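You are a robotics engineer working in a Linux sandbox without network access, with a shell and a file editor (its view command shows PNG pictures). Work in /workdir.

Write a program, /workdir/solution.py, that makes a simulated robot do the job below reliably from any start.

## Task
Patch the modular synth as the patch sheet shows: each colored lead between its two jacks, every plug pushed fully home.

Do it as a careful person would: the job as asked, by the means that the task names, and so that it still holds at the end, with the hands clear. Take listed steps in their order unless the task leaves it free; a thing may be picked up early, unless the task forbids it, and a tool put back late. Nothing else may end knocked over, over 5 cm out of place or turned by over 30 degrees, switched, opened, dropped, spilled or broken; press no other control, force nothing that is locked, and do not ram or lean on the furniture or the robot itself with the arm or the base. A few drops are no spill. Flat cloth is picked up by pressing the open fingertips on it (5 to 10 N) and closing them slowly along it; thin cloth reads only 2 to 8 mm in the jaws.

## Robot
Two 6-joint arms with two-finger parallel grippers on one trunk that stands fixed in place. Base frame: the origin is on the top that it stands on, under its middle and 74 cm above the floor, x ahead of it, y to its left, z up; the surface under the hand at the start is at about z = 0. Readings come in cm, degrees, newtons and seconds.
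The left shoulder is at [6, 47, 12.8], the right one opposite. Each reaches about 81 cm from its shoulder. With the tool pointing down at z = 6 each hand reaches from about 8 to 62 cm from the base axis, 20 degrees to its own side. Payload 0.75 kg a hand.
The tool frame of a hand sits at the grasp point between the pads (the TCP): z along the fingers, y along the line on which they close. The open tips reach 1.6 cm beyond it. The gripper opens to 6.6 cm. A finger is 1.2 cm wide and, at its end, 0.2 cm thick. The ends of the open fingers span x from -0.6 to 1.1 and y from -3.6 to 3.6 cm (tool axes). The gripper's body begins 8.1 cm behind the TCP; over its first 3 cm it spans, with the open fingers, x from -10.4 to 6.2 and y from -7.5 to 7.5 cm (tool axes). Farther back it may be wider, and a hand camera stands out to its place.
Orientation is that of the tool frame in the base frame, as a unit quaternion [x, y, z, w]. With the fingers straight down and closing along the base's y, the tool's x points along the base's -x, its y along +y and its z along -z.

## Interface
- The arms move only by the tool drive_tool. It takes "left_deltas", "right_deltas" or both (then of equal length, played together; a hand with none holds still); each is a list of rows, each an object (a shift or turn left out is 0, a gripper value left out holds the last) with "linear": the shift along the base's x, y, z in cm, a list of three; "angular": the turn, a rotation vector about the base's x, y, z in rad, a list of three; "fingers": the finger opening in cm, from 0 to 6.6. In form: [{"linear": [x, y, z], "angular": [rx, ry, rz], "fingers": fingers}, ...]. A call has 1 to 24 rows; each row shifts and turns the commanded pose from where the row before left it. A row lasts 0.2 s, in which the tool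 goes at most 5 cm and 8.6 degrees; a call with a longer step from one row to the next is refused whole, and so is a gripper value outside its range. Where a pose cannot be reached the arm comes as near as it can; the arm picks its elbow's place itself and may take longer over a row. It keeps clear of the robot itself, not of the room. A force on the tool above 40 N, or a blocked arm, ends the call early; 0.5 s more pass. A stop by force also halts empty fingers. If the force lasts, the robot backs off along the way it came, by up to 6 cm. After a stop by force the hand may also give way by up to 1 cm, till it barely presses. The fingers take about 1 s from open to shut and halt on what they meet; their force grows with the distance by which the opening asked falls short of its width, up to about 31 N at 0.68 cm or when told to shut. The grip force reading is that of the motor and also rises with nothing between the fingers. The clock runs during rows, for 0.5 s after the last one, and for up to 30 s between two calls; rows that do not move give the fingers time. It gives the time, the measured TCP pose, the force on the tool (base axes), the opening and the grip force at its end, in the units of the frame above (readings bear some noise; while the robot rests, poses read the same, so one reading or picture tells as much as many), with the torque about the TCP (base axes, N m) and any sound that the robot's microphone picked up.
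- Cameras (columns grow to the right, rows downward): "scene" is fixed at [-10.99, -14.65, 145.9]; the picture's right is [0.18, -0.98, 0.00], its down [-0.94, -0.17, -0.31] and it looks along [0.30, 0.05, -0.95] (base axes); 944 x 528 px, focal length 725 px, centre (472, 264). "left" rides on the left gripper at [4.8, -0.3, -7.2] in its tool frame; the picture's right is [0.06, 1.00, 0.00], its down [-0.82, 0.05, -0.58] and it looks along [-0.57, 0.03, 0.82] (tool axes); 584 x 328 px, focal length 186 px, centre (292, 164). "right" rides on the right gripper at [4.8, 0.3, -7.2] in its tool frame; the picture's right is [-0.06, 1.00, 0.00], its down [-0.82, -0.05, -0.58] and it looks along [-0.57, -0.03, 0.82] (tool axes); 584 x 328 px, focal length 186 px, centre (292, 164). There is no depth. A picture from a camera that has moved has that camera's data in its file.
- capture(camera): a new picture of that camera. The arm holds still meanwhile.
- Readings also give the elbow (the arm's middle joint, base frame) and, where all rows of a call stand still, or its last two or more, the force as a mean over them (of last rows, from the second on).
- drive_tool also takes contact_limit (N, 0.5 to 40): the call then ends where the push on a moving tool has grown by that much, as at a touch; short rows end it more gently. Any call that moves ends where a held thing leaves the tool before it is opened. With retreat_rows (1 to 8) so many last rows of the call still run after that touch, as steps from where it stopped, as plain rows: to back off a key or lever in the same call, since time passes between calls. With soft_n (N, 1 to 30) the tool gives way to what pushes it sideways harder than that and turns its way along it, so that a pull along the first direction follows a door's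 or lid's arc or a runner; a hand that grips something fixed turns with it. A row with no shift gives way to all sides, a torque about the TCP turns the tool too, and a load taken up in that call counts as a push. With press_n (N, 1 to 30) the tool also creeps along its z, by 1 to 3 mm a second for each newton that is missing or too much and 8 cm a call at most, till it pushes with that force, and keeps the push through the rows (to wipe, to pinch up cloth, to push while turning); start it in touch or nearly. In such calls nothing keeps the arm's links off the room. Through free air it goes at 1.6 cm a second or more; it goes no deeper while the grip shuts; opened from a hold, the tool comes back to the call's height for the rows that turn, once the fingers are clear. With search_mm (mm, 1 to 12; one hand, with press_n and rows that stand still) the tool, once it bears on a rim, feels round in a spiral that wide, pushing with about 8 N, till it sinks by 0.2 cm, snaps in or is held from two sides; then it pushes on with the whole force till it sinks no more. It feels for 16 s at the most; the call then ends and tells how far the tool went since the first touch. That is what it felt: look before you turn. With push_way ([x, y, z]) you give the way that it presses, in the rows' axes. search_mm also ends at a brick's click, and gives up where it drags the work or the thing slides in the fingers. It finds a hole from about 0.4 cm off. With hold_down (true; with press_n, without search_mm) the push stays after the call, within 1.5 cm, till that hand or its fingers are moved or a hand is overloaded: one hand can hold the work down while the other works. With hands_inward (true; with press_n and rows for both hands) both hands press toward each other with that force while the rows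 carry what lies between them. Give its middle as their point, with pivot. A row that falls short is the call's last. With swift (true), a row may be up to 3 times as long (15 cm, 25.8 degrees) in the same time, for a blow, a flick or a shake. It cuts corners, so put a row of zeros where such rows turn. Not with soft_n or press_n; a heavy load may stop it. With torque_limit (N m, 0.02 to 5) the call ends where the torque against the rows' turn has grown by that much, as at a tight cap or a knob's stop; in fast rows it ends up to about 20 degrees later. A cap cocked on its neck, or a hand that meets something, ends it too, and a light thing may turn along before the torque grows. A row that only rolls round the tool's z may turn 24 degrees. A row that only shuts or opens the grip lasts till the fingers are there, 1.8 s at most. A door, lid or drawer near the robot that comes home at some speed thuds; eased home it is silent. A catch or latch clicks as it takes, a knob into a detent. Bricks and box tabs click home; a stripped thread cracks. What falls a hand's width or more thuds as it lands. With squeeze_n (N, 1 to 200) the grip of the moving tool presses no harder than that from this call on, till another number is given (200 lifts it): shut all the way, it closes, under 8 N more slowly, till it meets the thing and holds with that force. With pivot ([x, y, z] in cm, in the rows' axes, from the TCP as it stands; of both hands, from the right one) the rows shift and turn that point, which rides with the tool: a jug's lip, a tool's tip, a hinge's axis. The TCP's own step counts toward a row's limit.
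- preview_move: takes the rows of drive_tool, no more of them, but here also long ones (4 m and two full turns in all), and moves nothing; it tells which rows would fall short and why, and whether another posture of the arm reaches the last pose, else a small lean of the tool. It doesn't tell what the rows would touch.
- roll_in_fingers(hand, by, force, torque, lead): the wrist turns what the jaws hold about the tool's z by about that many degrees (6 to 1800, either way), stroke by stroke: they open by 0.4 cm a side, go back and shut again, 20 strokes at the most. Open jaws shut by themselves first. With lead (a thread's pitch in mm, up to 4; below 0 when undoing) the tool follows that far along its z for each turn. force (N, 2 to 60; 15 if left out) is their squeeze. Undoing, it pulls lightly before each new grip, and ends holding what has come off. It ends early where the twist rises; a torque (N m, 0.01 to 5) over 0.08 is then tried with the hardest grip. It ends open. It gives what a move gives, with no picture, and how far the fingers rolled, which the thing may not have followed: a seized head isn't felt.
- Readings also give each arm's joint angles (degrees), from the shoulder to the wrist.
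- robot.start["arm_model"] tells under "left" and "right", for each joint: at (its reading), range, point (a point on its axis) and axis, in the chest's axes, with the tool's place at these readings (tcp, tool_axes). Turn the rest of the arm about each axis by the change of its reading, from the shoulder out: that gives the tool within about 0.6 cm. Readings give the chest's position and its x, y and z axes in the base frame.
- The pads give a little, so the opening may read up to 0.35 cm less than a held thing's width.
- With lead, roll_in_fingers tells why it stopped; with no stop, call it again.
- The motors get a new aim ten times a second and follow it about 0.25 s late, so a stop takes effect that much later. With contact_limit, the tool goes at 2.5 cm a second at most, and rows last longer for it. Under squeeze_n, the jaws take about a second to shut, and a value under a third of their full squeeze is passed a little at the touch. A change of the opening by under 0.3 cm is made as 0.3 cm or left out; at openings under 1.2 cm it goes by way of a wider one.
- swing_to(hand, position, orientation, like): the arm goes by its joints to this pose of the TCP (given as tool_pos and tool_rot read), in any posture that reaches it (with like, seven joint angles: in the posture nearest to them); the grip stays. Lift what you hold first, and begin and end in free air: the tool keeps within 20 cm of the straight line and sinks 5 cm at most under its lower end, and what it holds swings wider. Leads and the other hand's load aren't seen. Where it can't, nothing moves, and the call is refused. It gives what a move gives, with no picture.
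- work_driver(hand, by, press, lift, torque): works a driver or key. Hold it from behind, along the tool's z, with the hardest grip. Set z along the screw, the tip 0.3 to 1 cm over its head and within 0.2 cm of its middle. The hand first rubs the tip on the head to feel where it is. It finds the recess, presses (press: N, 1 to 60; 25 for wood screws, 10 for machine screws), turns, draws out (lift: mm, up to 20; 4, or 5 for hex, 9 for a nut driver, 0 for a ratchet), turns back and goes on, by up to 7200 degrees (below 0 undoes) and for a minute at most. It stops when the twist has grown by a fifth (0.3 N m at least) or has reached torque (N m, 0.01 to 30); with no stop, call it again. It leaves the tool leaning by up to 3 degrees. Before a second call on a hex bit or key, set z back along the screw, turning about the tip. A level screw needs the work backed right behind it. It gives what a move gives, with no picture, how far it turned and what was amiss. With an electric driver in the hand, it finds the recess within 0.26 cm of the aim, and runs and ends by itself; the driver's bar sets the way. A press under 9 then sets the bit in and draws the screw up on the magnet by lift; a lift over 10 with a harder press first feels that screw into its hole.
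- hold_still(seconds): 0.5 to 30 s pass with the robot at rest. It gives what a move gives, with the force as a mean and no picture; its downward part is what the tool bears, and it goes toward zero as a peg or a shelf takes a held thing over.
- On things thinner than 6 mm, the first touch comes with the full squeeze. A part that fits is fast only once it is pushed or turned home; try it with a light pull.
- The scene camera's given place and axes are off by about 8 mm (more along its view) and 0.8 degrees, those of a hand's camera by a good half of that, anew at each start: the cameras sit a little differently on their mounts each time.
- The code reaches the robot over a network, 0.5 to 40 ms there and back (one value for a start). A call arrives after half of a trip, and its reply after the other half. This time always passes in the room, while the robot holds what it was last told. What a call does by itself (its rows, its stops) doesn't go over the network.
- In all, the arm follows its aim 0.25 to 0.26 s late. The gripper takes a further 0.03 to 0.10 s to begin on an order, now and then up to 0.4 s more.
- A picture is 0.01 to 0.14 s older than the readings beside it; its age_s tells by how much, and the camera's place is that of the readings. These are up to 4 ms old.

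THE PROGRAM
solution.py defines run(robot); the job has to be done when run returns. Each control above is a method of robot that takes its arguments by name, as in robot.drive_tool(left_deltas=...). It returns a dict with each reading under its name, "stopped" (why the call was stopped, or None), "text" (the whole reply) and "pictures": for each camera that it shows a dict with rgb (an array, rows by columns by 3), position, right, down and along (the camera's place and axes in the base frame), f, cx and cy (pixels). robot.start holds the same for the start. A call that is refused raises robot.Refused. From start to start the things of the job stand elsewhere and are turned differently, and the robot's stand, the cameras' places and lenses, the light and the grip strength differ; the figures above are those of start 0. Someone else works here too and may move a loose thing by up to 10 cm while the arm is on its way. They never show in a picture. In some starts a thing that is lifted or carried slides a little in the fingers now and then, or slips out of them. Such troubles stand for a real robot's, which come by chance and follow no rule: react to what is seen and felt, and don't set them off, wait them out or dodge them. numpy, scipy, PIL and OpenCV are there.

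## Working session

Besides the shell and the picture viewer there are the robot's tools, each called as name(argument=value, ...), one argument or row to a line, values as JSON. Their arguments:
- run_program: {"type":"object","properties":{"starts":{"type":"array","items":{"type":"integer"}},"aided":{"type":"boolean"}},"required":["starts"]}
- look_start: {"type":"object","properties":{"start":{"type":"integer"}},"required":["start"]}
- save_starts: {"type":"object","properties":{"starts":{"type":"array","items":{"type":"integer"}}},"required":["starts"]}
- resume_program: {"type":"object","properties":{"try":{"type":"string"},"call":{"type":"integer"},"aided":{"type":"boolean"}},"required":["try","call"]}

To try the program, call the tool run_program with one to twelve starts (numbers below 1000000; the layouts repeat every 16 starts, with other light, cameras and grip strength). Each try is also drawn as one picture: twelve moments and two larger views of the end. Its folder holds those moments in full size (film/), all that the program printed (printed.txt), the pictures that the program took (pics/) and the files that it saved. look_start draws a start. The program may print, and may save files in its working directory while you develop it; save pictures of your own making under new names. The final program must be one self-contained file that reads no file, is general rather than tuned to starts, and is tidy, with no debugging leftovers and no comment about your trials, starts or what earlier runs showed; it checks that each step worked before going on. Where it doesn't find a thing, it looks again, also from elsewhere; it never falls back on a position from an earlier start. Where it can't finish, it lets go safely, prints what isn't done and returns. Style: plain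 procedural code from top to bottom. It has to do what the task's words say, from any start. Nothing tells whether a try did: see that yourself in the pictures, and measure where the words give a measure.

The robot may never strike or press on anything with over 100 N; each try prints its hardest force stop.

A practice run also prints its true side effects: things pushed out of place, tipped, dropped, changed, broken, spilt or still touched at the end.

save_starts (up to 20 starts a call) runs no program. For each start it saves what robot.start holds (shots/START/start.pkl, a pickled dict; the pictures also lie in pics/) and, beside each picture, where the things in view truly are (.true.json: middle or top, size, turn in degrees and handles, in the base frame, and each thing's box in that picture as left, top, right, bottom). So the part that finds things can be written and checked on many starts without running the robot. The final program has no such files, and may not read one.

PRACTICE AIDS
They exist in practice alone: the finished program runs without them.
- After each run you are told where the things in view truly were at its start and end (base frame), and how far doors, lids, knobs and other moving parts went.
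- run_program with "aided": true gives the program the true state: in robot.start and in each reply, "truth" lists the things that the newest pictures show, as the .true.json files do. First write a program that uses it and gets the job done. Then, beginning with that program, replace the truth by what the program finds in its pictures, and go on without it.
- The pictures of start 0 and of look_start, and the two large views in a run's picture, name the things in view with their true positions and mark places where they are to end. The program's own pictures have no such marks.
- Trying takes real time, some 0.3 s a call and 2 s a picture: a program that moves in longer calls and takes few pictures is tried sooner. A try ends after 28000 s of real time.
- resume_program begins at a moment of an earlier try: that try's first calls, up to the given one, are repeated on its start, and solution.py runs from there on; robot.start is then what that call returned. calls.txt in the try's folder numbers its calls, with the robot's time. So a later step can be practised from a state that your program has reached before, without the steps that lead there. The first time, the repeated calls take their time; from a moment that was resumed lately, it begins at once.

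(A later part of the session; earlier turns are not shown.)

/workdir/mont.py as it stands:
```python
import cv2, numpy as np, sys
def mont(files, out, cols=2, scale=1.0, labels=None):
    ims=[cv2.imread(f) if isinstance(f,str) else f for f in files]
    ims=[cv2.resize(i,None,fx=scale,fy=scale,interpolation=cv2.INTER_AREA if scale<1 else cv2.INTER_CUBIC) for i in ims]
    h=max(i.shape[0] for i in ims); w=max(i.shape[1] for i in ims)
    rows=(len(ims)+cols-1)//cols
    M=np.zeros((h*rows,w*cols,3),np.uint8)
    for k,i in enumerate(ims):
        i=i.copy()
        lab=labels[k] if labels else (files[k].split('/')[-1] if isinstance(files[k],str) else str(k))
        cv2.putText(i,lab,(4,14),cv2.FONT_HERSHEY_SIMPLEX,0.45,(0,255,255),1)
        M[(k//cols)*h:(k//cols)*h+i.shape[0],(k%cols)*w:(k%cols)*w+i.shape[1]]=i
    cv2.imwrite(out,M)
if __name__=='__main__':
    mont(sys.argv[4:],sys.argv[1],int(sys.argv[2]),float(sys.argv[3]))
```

View /workdir/v/scenes0.png

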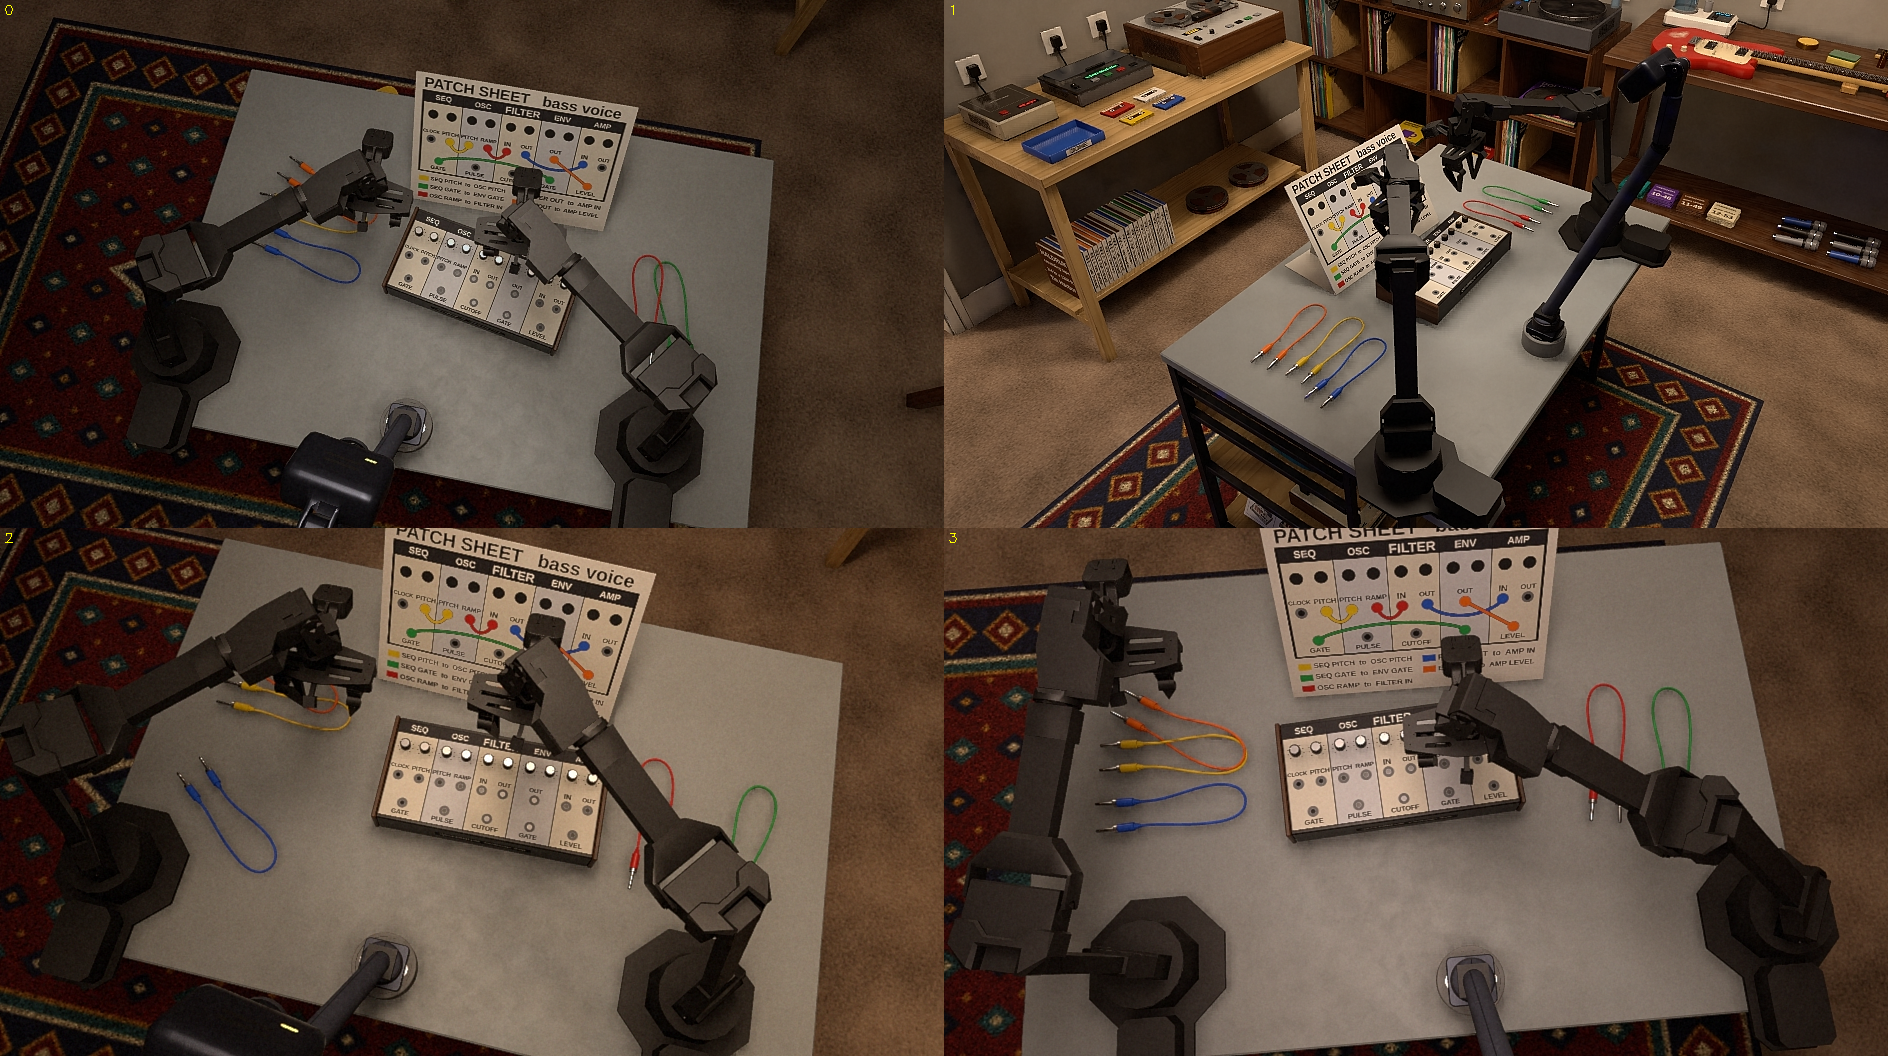

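View /workdir/v/scenes1.png

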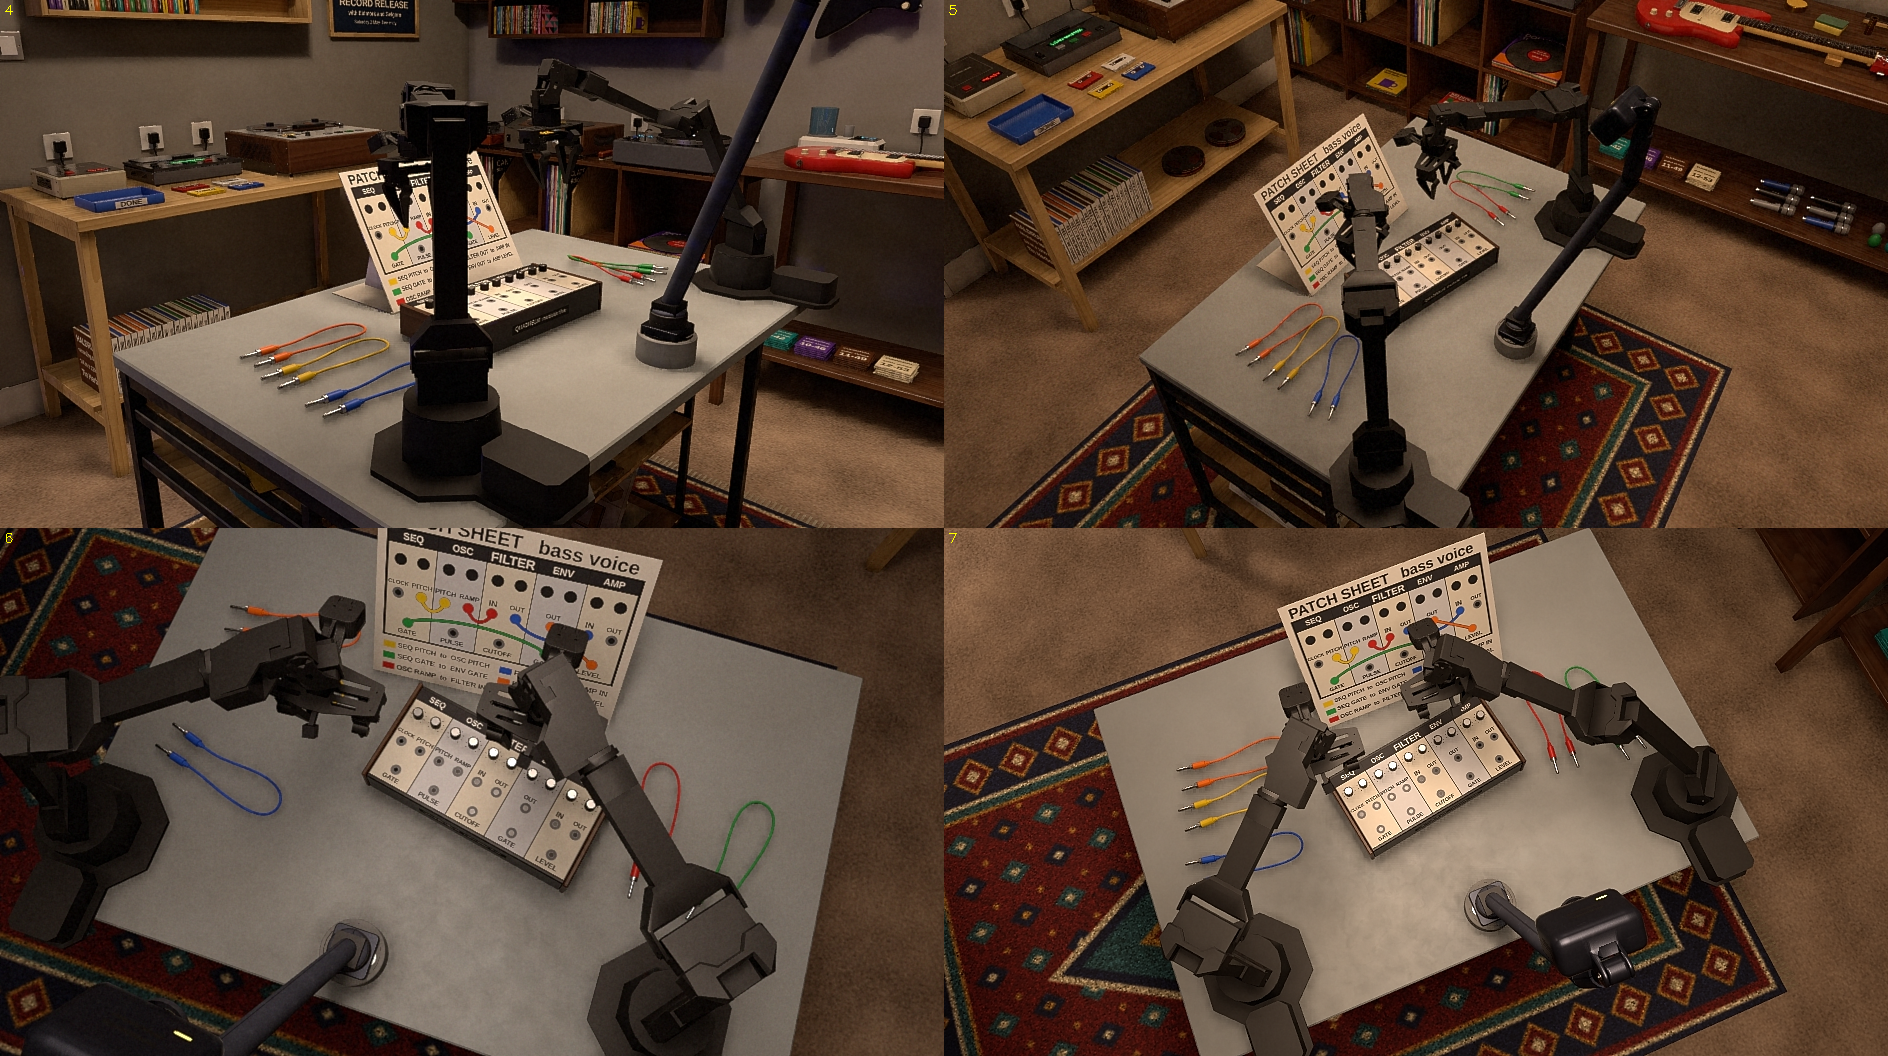

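View /workdir/v/scenes2.png

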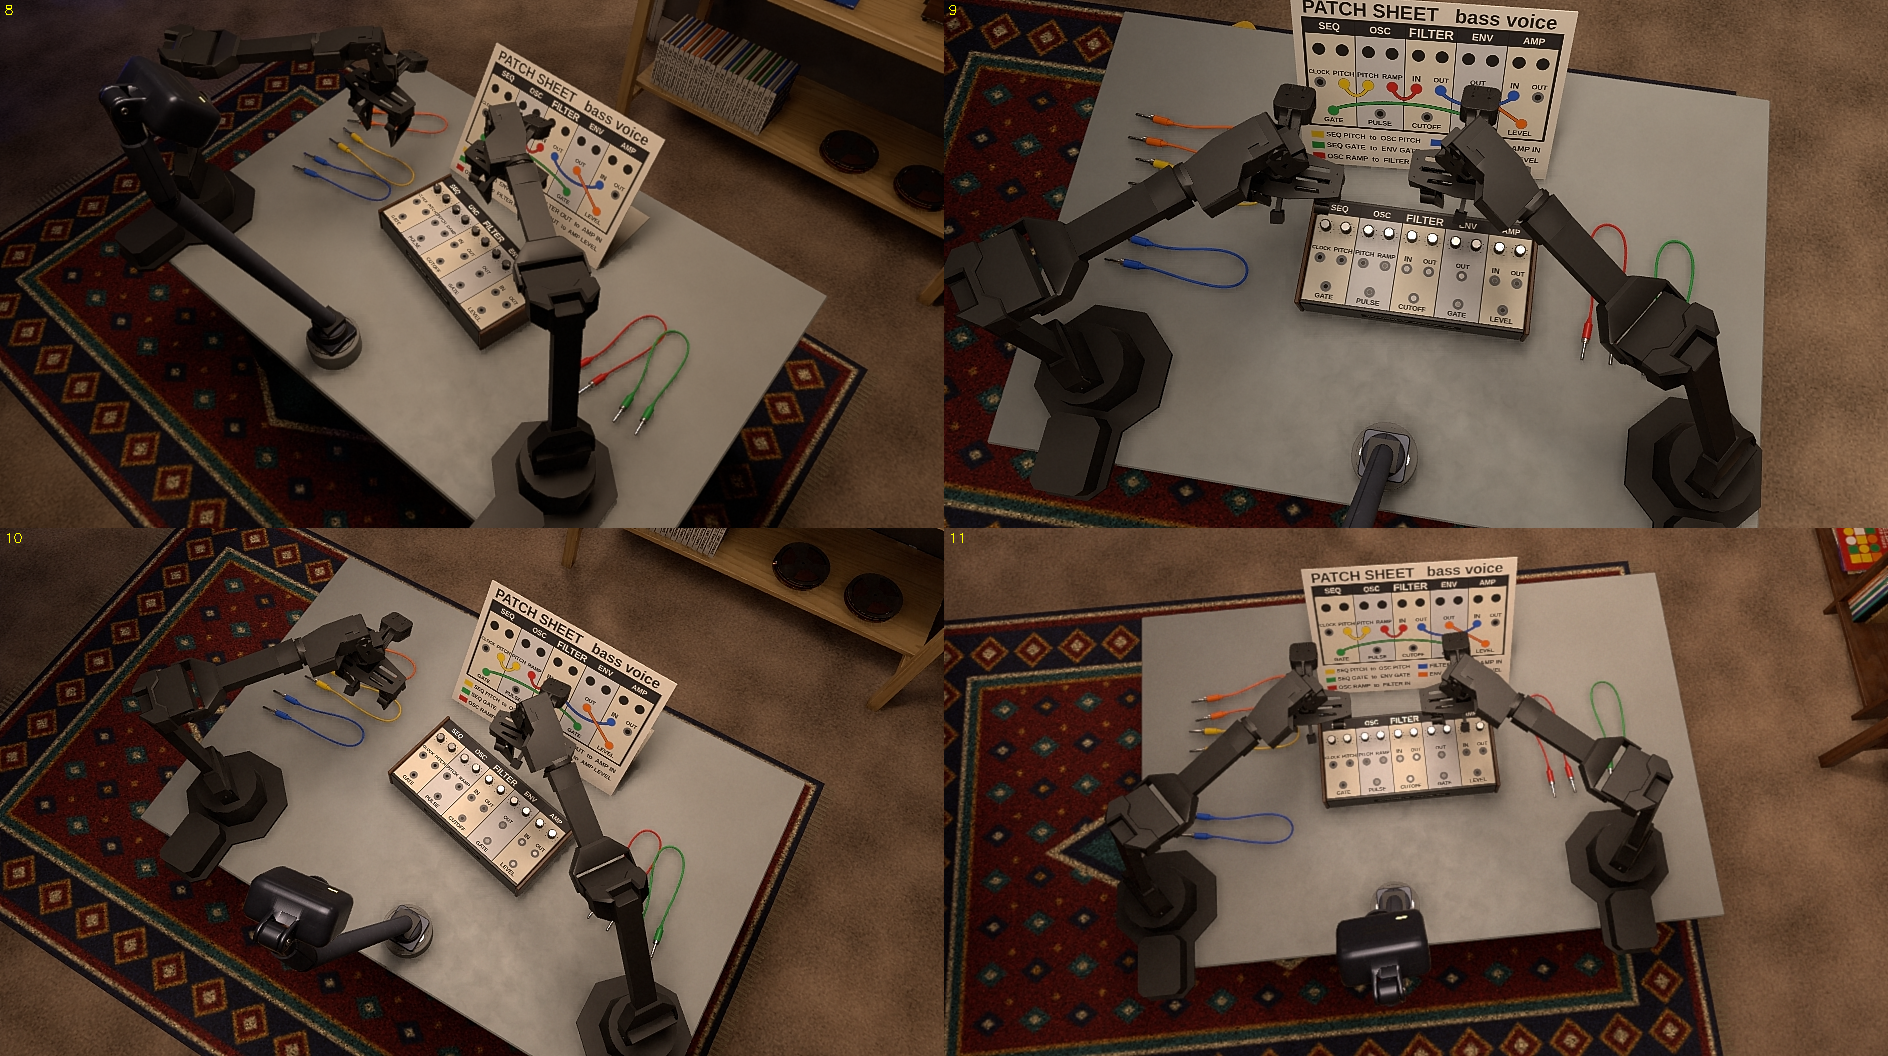

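View /workdir/v/scenes3.png

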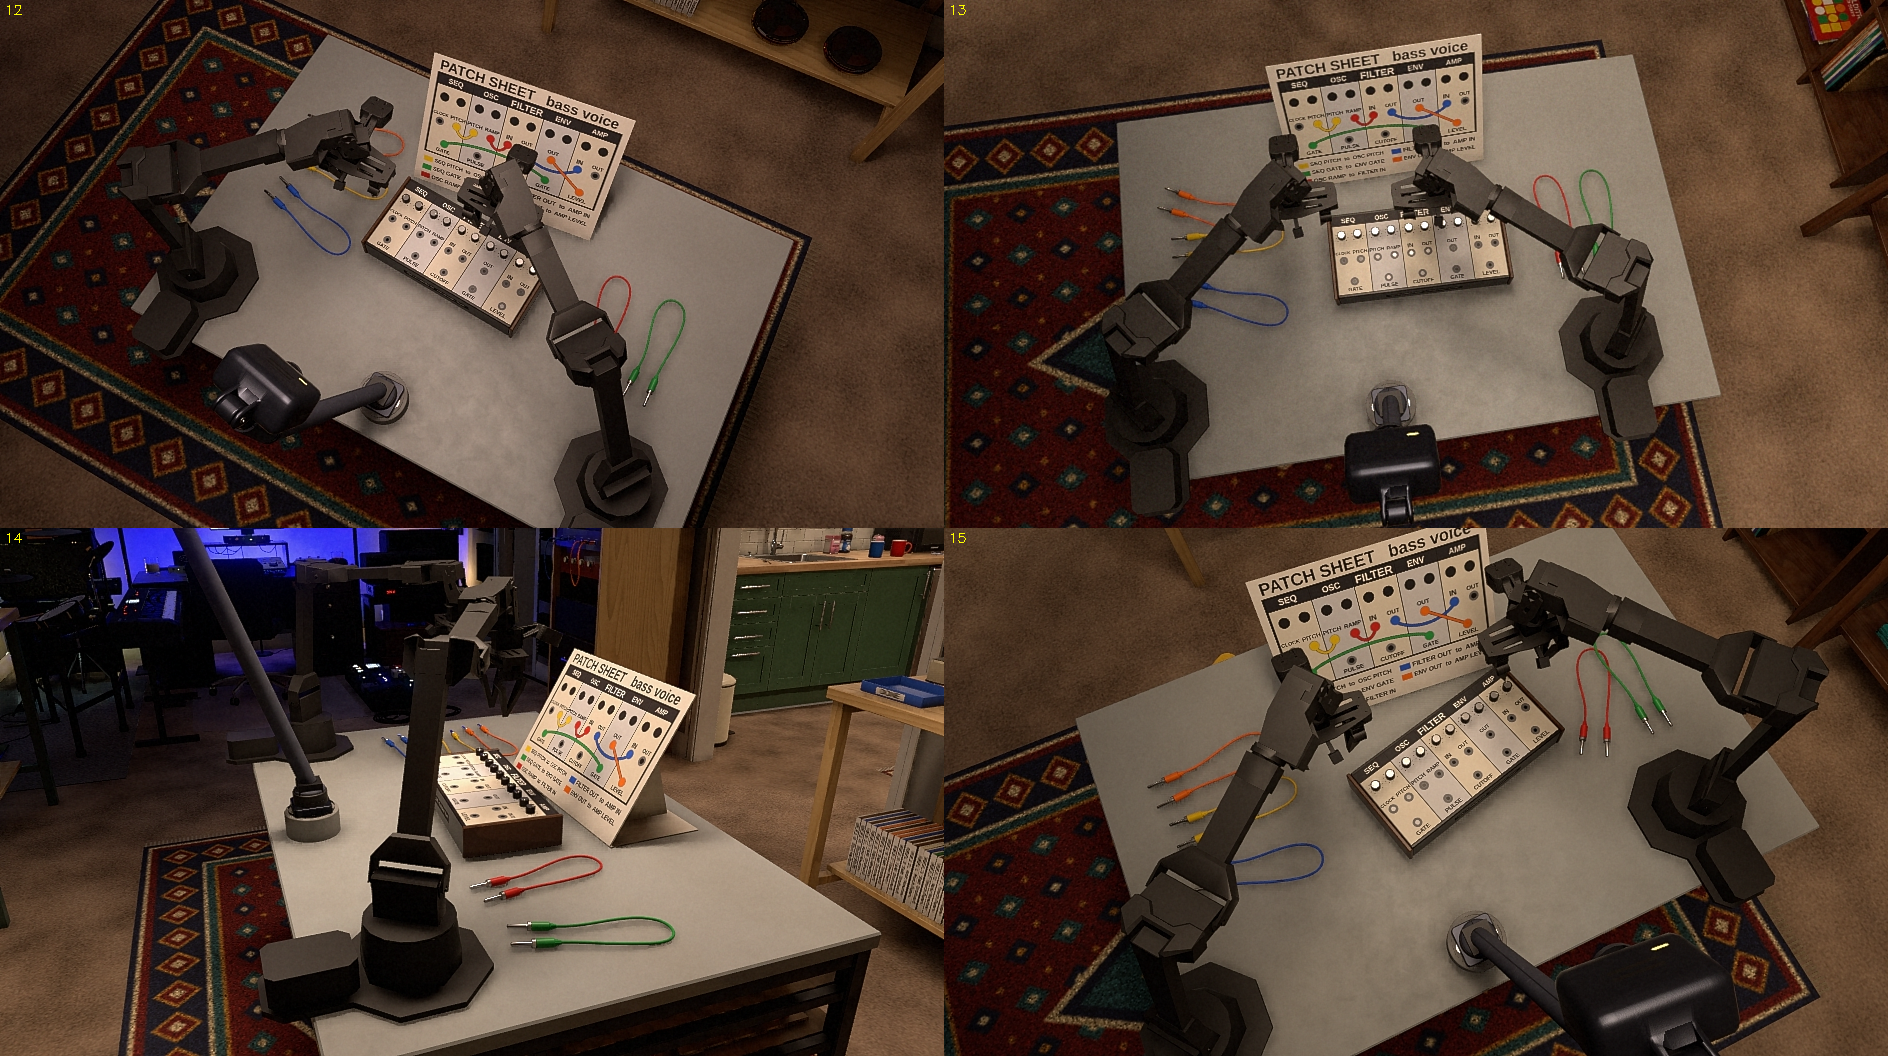

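```bash
cd /workdir; python3 -c "
from mont import mont
mont([f'shots/{i}/pics/000_{c}.png' for i in (0,3,9) for c in ('left','right')],'v/hands.png',2,1.5)
"; grep -h -o '{"name": "patch sheet[^}]*}' shots/*/pics/*.true.json
```

```text
{"name": "patch sheet", "centre": [58.2, -1.8, 13.3], "size": [42.0, 19.3, 26.5], "yaw": -94.0, "tilt": 0, "foot_top_z": [0.0, 26.5], "box": [34, 167, 267, 328]}
{"name": "patch sheet", "centre": [58.2, -1.8, 13.3], "size": [42.0, 19.3, 26.5], "yaw": -94.0, "tilt": 0, "foot_top_z": [0.0, 26.5], "box": [169, 151, 467, 328]}
{"name": "patch sheet", "centre": [58.2, -1.8, 13.3], "size": [42.0, 19.3, 26.5], "yaw": -94.0, "tilt": 0, "foot_top_z": [0.0, 26.5], "box": [452, 52, 677, 268]}
{"name": "patch sheet", "centre": [59.8, -6.8, 13.3], "size": [42.0, 19.3, 26.5], "yaw": -89.0, "tilt": 0, "foot_top_z": [0.0, 26.5], "box": [73, 156, 300, 328]}
{"name": "patch sheet", "centre": [59.8, -6.8, 13.3], "size": [42.0, 19.3, 26.5], "yaw": -89.0, "tilt": 0, "foot_top_z": [0.0, 26.5], "box": [197, 163, 456, 328]}
{"name": "patch sheet", "centre": [59.8, -6.8, 13.3], "size": [42.0, 19.3, 26.5], "yaw": -89.0, "tilt": 0, "foot_top_z": [0.0, 26.5], "box": [322, 34, 540, 183]}
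{"name": "patch sheet", "centre": [57.5, -5.8, 13.3], "size": [42.0, 19.3, 26.5], "yaw": -86.0, "tilt": 0, "foot_top_z": [0.0, 26.5], "box": [90, 169, 317, 328]}
{"name": "patch sheet", "centre": [57.5, -5.8, 13.3], "size": [42.0, 19.3, 26.5], "yaw": -86.0, "tilt": 0, "foot_top_z": [0.0, 26.5], "box": [252, 141, 539, 328]}
{"name": "patch sheet", "centre": [57.5, -5.8, 13.3], "size": [42.0, 19.3, 26.5], "yaw": -86.0, "tilt": 0, "foot_top_z": [0.0, 26.5], "box": [373, 0, 663, 197]}
```

View /workdir/v/hands.png

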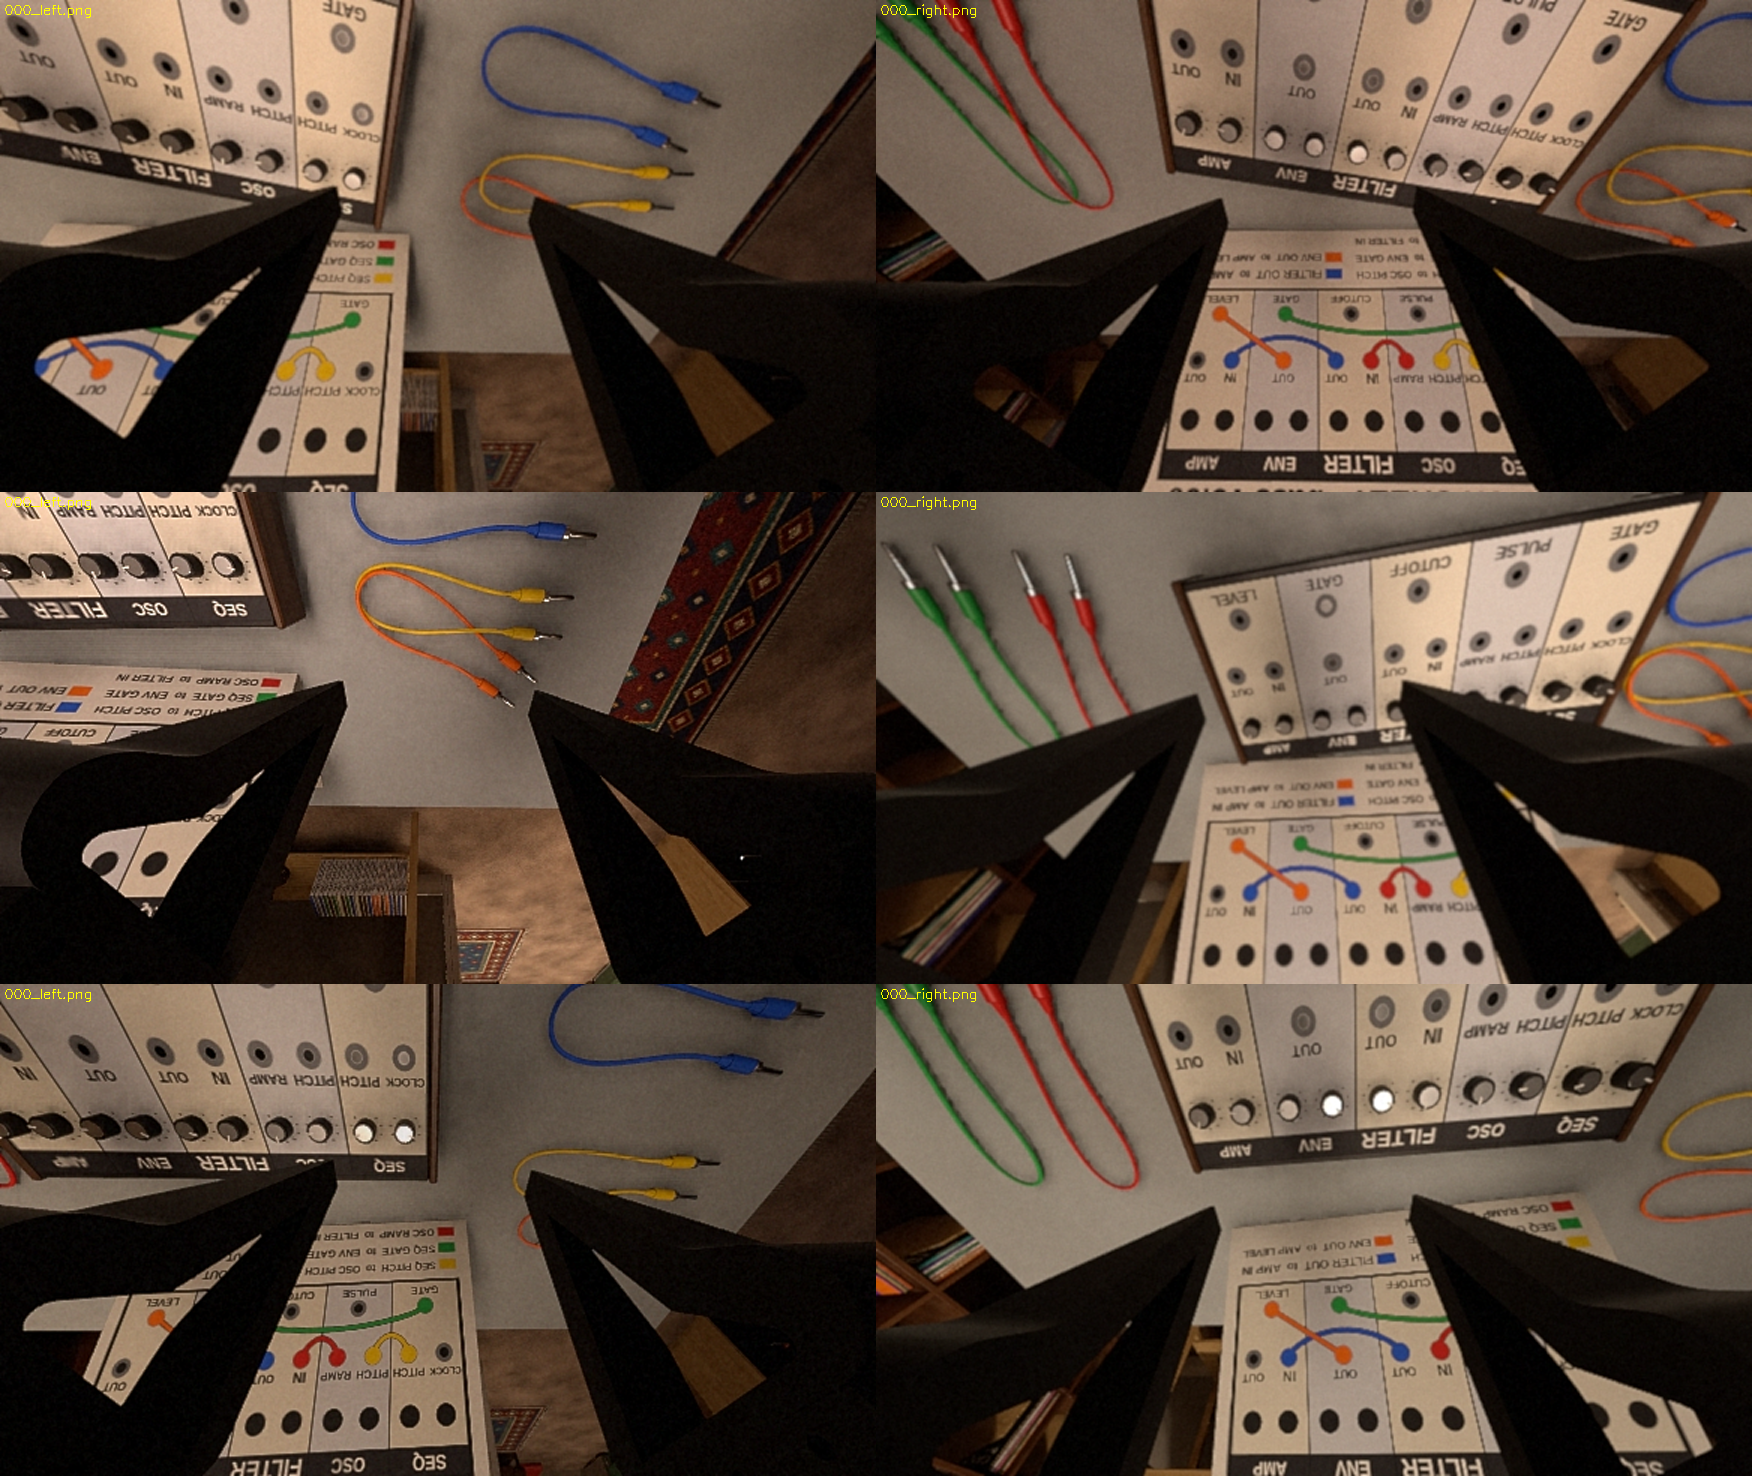

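```bash
cd /workdir; cat > solution.py <<'E'
import numpy as np, time, pickle, os, sys
from scipy.spatial.transform import Rotation as Ro
LOG=[]
def pose(r,h): return np.array(r[h+'_tool_pos']), Ro.from_quat(r[h+'_tool_rot'])
def frame(z,x):
    z=np.array(z,float); z/=np.linalg.norm(z); x=np.array(x,float); x-=z*(x@z); x/=np.linalg.norm(x)
    return Ro.from_matrix(np.c_[x,np.cross(z,x),z])
def run(robot):
    print(os.getcwd(), sys.version, [a for a in dir(robot) if not a.startswith('_')])
    S={'r':robot.start}
    cmd={h:pose(robot.start,h) for h in ('left','right')}
    def go(h,p,R,fingers=None,**k):
        p0,R0=cmd[h]; d=np.array(p,float)-p0; w=(R*R0.inv()).as_rotvec()
        n=int(max(1,np.ceil(np.linalg.norm(d)/3),np.ceil(np.linalg.norm(w)/0.13)))
        rows=[{'linear':list(d/n),'angular':list(w/n)} for _ in range(n)]
        if fingers is not None: rows[0]['fingers']=fingers
        t=time.time()
        while rows:
            r=robot.drive_tool(**{h+'_deltas':rows[:24]},**k); rows=rows[24:]
        cmd[h]=(np.array(p,float),R); S['r']=r
        pm,Rm=pose(r,h)
        print('go',h,p,'err',np.round(pm-p,2),np.round(np.degrees((Rm*R.inv()).as_rotvec()),1),r[h+'_joint angles'],r[h+'_wrist_force'],r['stopped'],'t',r['time'],'real',round(time.time()-t,1),list(r['pictures']))
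        return r
    def cap(c):
        t=time.time(); r=robot.capture(camera=c); LOG.append((c,r)); print('cap',c,round(time.time()-t,1),r['time']); return r
    print(robot.start.get('truth'))
    D=frame([0,0,-1],[-1,0,0])
    r=go('right',[30,-25,24],D)
    print(r['text']); print(r.keys())
    for i in range(2):
        r=robot.drive_tool(right_deltas=[{'linear':[0,0,0]}]); print(pose(r,'right')[0])
    for i in range(6):
        go('right',[30,-25+0.1*(i+1),24],D)
    for i in range(6):
        go('right',[30,-25+0.6-0.1*(i+1),24],D)
    for i in range(6):
        go('right',[30,-25,24-0.1*(i+1)],D)
    for i in range(6):
        go('right',[30,-25,23.4+0.2*(i+1)],D)
    go('left',[30,30,24],D)
    cap('scene')
    # panel views
    go('right',[33,-9,18],D); cap('right')
    go('right',[33,-9,12],D); cap('right')
    go('right',[30,-16,12],D); cap('right')
    go('right',[30,-2,12],D); cap('right')
    go('right',[30,-9,20],frame([-0.5,0,-0.86],[-1,0,0])); cap('right')
    go('right',[30,-9,12],frame([-0.5,0,-0.86],[-1,0,0])); cap('right')
    # plug views
    go('left',[34,38,12],D); cap('left')
    go('left',[34,38,6],D); cap('left')
    go('left',[34,38,4],frame([-0.5,0,-0.86],[-1,0,0])); cap('left')
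    go('left',[34,30,24],D)
    # look at the other gripper
    go('right',[30,-15,25],D)
    go('right',[25,-8,25],D,fingers=1.4)
    go('left',[22,12,24],frame([0,-0.8,-0.6],[0,0,-1])); cap('left'); cap('scene')
    go('right',[25,-8,25],frame([0,0,-1],[0,1,0])); cap('left'); cap('right')
    go('right',[25,-8,25],frame([0,0,-1],[0,1,0]),fingers=0); robot.hold_still(seconds=1); cap('right')
    pickle.dump(LOG,open('log.pkl','wb'))
E
```

```text
(no output)
```

run_program(
  starts=[0],
  aided=true,
)

```text
start 0: the program crashed; ended at 22 s after 29 calls; force stops 0; side effects: none; picture: runs/003_start0/film.png
truly, at the start (base frame, cm): yellow patch lead middle [40.0, 25.9, 0.8]; yellow plug middle [38.0, 38.7, 0.7], turned -180.0 degrees; yellow plug middle [42.1, 38.7, 0.7], turned 179.0 degrees; green patch lead middle [35.7, -48.3, 0.4]; green plug middle [23.8, -53.6, 0.7], turned -75.0 degrees; green plug middle [22.7, -49.7, 0.7], turned -74.0 degrees; red patch lead middle [36.3, -43.0, 0.6]; red plug middle [23.4, -45.4, 0.7], turned -90.0 degrees; red plug middle [23.4, -40.6, 0.7], turned -99.0 degrees; blue patch lead middle [29.9, 24.5, 0.6]; blue plug middle [30.5, 37.5, 0.7], turned 168.0 degrees; blue plug middle [34.7, 36.6, 0.7], turned 164.0 degrees; orange patch lead middle [43.9, 23.8, 0.5]; orange plug middle [46.5, 36.6, 0.7], turned 158.0 degrees; orange plug middle [50.5, 35.0, 0.7], turned 155.0 degrees; modular synth middle [31.3, -9.3, 3.8], turned -100.0 degrees
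truly, at the end (base frame, cm): yellow patch lead middle [40.0, 25.9, 0.8]; yellow plug middle [38.0, 38.7, 0.7], turned -180.0 degrees; yellow plug middle [42.1, 38.7, 0.7], turned 179.0 degrees; green patch lead middle [35.7, -48.3, 0.4]; green plug middle [23.8, -53.6, 0.7], turned -75.0 degrees; green plug middle [22.7, -49.7, 0.7], turned -74.0 degrees; red patch lead middle [36.3, -43.0, 0.6]; red plug middle [23.4, -45.4, 0.7], turned -90.0 degrees; red plug middle [23.4, -40.6, 0.7], turned -99.0 degrees; blue patch lead middle [29.9, 24.5, 0.6]; blue plug middle [30.5, 37.5, 0.7], turned 168.0 degrees; blue plug middle [34.7, 36.6, 0.7], turned 164.0 degrees; orange patch lead middle [43.9, 23.8, 0.5]; orange plug middle [46.5, 36.6, 0.7], turned 158.0 degrees; orange plug middle [50.5, 35.0, 0.7], turned 155.0 degrees; modular synth middle [31.3, -9.3, 3.8], turned -100.0 degrees
  0.3 0. ] [42.7, -5.9, 0.0, 94.4, 0.2, 91.8, 42.7] [2.7, 4.1, 1.7] None t 12.4 real 0.7 []
go right [30, -25, 23.8] err [0.04 0.26 0.21] [0.1 0.2 0. ] [42.7, -5.9, 0.0, 94.5, 0.2, 91.5, 42.7] [2.4, 4.0, 2.5] None t 13.1 real 0.6 []
go right [30, -25, 23.7] err [0.04 0.28 0.22] [ 0.1  0.2 -0.1] [42.7, -5.9, 0.0, 94.8, 0.2, 91.3, 42.7] [3.5, 4.2, 2.1] None t 13.8 real 0.6 []
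go right [30, -25, 23.6] err [0.03 0.28 0.18] [ 0.1  0.2 -0.1] [42.7, -6.0, 0.0, 95.0, 0.2, 91.1, 42.7] [3.2, 3.8, 2.8] None t 14.6 real 0.9 []
go right [30, -25, 23.5] err [0.05 0.26 0.18] [ 0.1  0.2 -0.1] [42.7, -6.0, 0.0, 95.2, 0.2, 90.8, 42.7] [2.9, 3.4, 2.5] None t 15.3 real 0.8 []
go right [30, -25, 23.4] err [0.05 0.25 0.28] [ 0.1  0.2 -0.1] [42.7, -6.0, 0.0, 95.3, 0.2, 90.8, 42.7] [2.5, 3.8, 2.1] None t 16.1 real 0.8 []
go right [30, -25, 23.599999999999998] err [0.04 0.24 0.07] [ 0.1  0.2 -0.1] [42.7, -6.0, 0.0, 95.3, 0.2, 90.8, 42.7] [2.6, 3.6, 1.2] None t 16.8 real 0.6 []
go right [30, -25, 23.799999999999997] err [-0.05  0.18 -0.16] [-0.2  0.3 -0.1] [42.7, -6.0, 0.0, 95.3, 0.2, 91.2, 42.7] [0.5, 0.9, -1.2] None t 17.5 real 0.6 []
go right [30, -25, 24.0] err [-0.14  0.08 -0.32] [-0.3  0.7 -0.1] [42.7, -6.0, 0.0, 95.3, 0.2, 91.5, 42.7] [-0.5, -0.2, -2.0] None t 18.2 real 0.6 []
go right [30, -25, 24.2] err [-0.17  0.02 -0.39] [-0.5  0.8 -0.1] [42.7, -6.0, 0.0, 95.0, 0.2, 92.0, 42.7] [-1.2, 0.2, -3.5] None t 19.0 real 0.6 []
go right [30, -25, 24.4] err [-0.16  0.04 -0.31] [-0.5  0.8 -0.1] [42.7, -6.0, 0.0, 94.5, 0.2, 92.4, 42.7] [-0.6, 0.0, -2.3] None t 19.7 real 0.6 []
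go right [30, -25, 24.599999999999998] err [-0.21  0.02 -0.39] [-0.5  0.8 -0.1] [42.7, -6.0, 0.0, 94.3, 0.2, 92.7, 42.7] [-1.5, -0.5, -3.5] None t 20.4 real 0.6 []
go left [30, 30, 24] err [ 0.19 -0.29  0.41] [-0.3  0.2  0.2] [35.3, -11.7, 0.0, 99.9, 0.3, 91.9, 35.4] [2.5, -3.2, 1.4] None t 22.4 real 1.8 []
Traceback (most recent call last):
  File "solution.py", line 41, in run
    cap('scene')
    ~~~^^^^^^^^^
  File "solution.py", line 25, in cap
    t=time.time(); r=robot.capture(camera=c); LOG.append((c,r)); print('cap',c,round(time.time()-t,1),r['time']); return r
                                                                                                      ~^^^^^^^^
KeyError: 'time'
```

```bash
cd /workdir; ls -R runs/003_start0 | head -30; cut -c1-400 runs/003_start0/printed.txt | head -42; head -5 runs/003_start0/calls.txt | cut -c1-300
sed -i "s/,round(time.time()-t,1),r\['time'\]); return r/,round(time.time()-t,1),list(r.keys()),r['text'] if len(LOG)==1 else ''); return r/; s/LOG.append((c,r))/LOG.append((c,r,S['r']))/; s/    print(robot.start.get('truth'))//" solution.py
python3 - <<'E'
s=open('/workdir/solution.py').read()
a=s.index("    print(r['text'])"); b=s.index("    go('left',[30,30,24],D)")
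s=s[:a]+s[b:]
open('/workdir/solution.py','w').write(s)
E
```

```text
runs/003_start0:
calls.txt
film
film.png
pics
printed.txt
solution.py

runs/003_start0/film:
00_0s.png
01_5s.png
02_5s.png
03_10s.png
04_10s.png
05_15s.png
06_15s.png
07_20s.png
08_20s.png
09_22s.png
10_22s.png
11_22s.png

runs/003_start0/pics:
000_left.json
000_left.png
000_right.json
000_right.png
000_scene.json
000_scene.png
033_scene.json
/workdir/runs/003_start0 3.13.15 (main, Aug  5 2026, 12:25:43) [GCC 15.3.0] ['Refused', 'start']
[{'name': 'yellow patch lead', 'centre': [40.0, 25.9, 0.8], 'corners': [[42.0, 34.8, 0.7], [38.0, 34.8, 0.7], [38.2, 18.7, 0.4], [41.8, 18.5, 1.0]], 'top_z': 1.2}, {'name': 'yellow plug', 'centre': [38.0, 38.7, 0.7], 'size': [1.4, 1.4, 6.2], 'yaw': -180.0, 'tilt': 90, 'foot_top_z': [-0.3, 1.7]}, {'name': 'yellow plug', 'centre': [42.1, 38.7, 0.7], 'size': [1.4, 1.4, 6.2], 'yaw': 179.0, 'tilt': 90,
go right [30, -25, 24] err [0.08 0.33 0.08] [ 0.   0.2 -0.1] [42.7, -5.8, 0.0, 94.3, 0.2, 91.7, 42.7] [4.0, 3.6, 3.0] None t 1.4 real 1.2 []
time: 1.4
left_tool_pos: [33.21, 11.91, 23.6]
left_tool_rot: [0.003, 1.0, 0.01, -0.008]
left_wrist_force: [-2.6, 2.7, -1.1]
left_wrist_torque: [-0.04, 0.0, 0.01]
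left_width: 6.6
left_gripper_force: 0.2
left_joint angles: [52.2, 18.7, 0.0, 63.2, 0.0, 99.6, 51.9]
left_elbow: [15.3, 34.98, 39.3]
right_tool_pos: [30.08, -24.67, 24.08]
right_tool_rot: [0.001, 1.0, 0.0, -0.002]
right_wrist_force: [4.0, 3.6, 3.0]
right_wrist_torque: [-0.03, 0.04, -0.06]
right_width: 6.6
right_gripper_force: 0.1
right_joint angles: [42.7, -5.8, 0.0, 94.3, 0.2, 91.7, 42.7]
right_elbow: [8.09, -44.99, 43.31]
right joints allow a turn about the tool's z of: [130.0, -210.0]
chest position: [0.01, 0.02, 12.8]
chest axes: [[1.0, 0.0, 0.0], [0.0, 1.0, 0.0], [0.0, 0.0, 1.0]]
dict_keys(['stopped', 'text', 'time', 'left_tool_pos', 'left_tool_rot', 'left_wrist_force', 'left_wrist_torque', 'left_width', 'left_gripper_force', 'left_joint angles', 'left_elbow', 'right_tool_pos', 'right_tool_rot', 'right_wrist_force', 'right_wrist_torque', 'right_width', 'right_gripper_force', 'right_joint angles', 'right_elbow', "right joints allow a turn about the tool's z of", 'chest posi
[ 30.05 -24.71  24.04]
[ 30.05 -24.71  24.04]
go right [30, -24.9, 24] err [0.04 0.18 0.04] [ 0.   0.3 -0.1] [42.7, -5.9, 0.0, 94.5, 0.2, 91.7, 42.7] [2.2, 1.8, 0.8] None t 3.6 real 0.9 []
go right [30, -24.8, 24] err [0.05 0.06 0.04] [ 0.   0.3 -0.1] [42.7, -5.9, 0.0, 94.5, 0.2, 91.7, 42.7] [0.5, 1.6, 0.5] None t 4.3 real 0.7 []
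go right [30, -24.7, 24] err [ 0.04 -0.04  0.05] [ 0.   0.3 -0.1] [42.7, -5.9, 0.0, 94.5, 0.2, 91.7, 42.7] [1.2, -0.5, -0.1] None t 5.0 real 0.6 []
go right [30, -24.6, 24] err [ 0.04 -0.14  0.05] [ 0.   0.3 -0.1] [42.7, -5.9, 0.0, 94.4, 0.2, 91.7, 42.7] [-0.5, -0.1, -1.3] None t 5.8 real 1.2 []
go right [30, -24.5, 24] err [ 0.03 -0.24  0.07] [ 0.   0.3 -0.1] [42.7, -5.9, 0.0, 94.4, 0.2, 91.7, 42.7] [-1.5, -2.7, -2.4] None t 6.5 real 0.8 []
go right [30, -24.4, 24] err [ 0.03 -0.33  0.08] [ 0.   0.3 -0.1] [42.7, -5.9, 0.0, 94.4, 0.2, 91.7, 42.7] [-1.5, -2.3, -2.0] None t 7.2 real 0.6 []
go right [30, -24.5, 24] err [ 0.03 -0.22  0.09] [0.  0.2 0. ] [42.7, -5.9, 0.0, 94.4, 0.2, 91.7, 42.7] [-1.4, -2.6, -2.4] None t 8.0 real 0.6 []
go right [30, -24.599999999999998, 24] err [ 0.   -0.14  0.09] [0.  0.2 0. ] [42.7, -5.9, 0.0, 94.4, 0.2, 91.7, 42.7] [0.8, 0.5, -0.2] None t 8.7 real 0.6 []
go right [30, -24.7, 24] err [ 0.   -0.03  0.09] [0.  0.2 0. ] [42.7, -5.9, 0.0, 94.4, 0.2, 91.7, 42.7] [0.6, -0.1, 0.4] None t 9.4 real 0.6 []
go right [30, -24.799999999999997, 24] err [0.   0.07 0.09] [0.  0.2 0. ] [42.7, -5.9, 0.0, 94.4, 0.2, 91.7, 42.7] [1.7, 1.0, 1.3] None t 10.2 real 0.6 []
go right [30, -24.9, 24] err [-0.01  0.16  0.09] [0.  0.3 0. ] [42.7, -5.9, 0.0, 94.4, 0.2, 91.8, 42.7] [1.4, 1.3, -0.2] None t 10.9 real 0.9 []
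go right [30, -25.0, 24] err [-0.01  0.25  0.09] [0.  0.3 0. ] [42.7, -5.9, 0.0, 94.4, 0.2, 91.8, 42.7] [1.3, 2.9, 0.1] None t 11.7 real 0.7 []
go right [30, -25, 23.9] err [-0.01  0.25  0.19] [0.  0.3 0. ] [42.7, -5.9, 0.0, 94.4, 0.2, 91.8, 42.7] [2.7, 4.1, 1.7] None t 12.4 real 0.7 []
go right [30, -25, 23.8] err [0.04 0.26 0.21] [0.1 0.2 0. ] [42.7, -5.9, 0.0, 94.5, 0.2, 91.5, 42.7] [2.4, 4.0, 2.5] None t 13.1 real 0.6 []
go right [30, -25, 23.7] err [0.04 0.28 0.22] [ 0.1  0.2 -0.1] [42.7, -5.9, 0.0, 94.8, 0.2, 91.3, 42.7] [3.5, 4.2, 2.1] None t 13.8 real 0.6 []
go right [30, -25, 23.6] err [0.03 0.28 0.18] [ 0.1  0.2 -0.1] [42.7, -6.0, 0.0, 95.0, 0.2, 91.1, 42.7] [3.2, 3.8, 2.8] None t 14.6 real 0.9 []
1 1.4 s drive_tool
2 2.1 s drive_tool
3 2.8 s drive_tool
4 3.6 s drive_tool
5 4.3 s drive_tool
```

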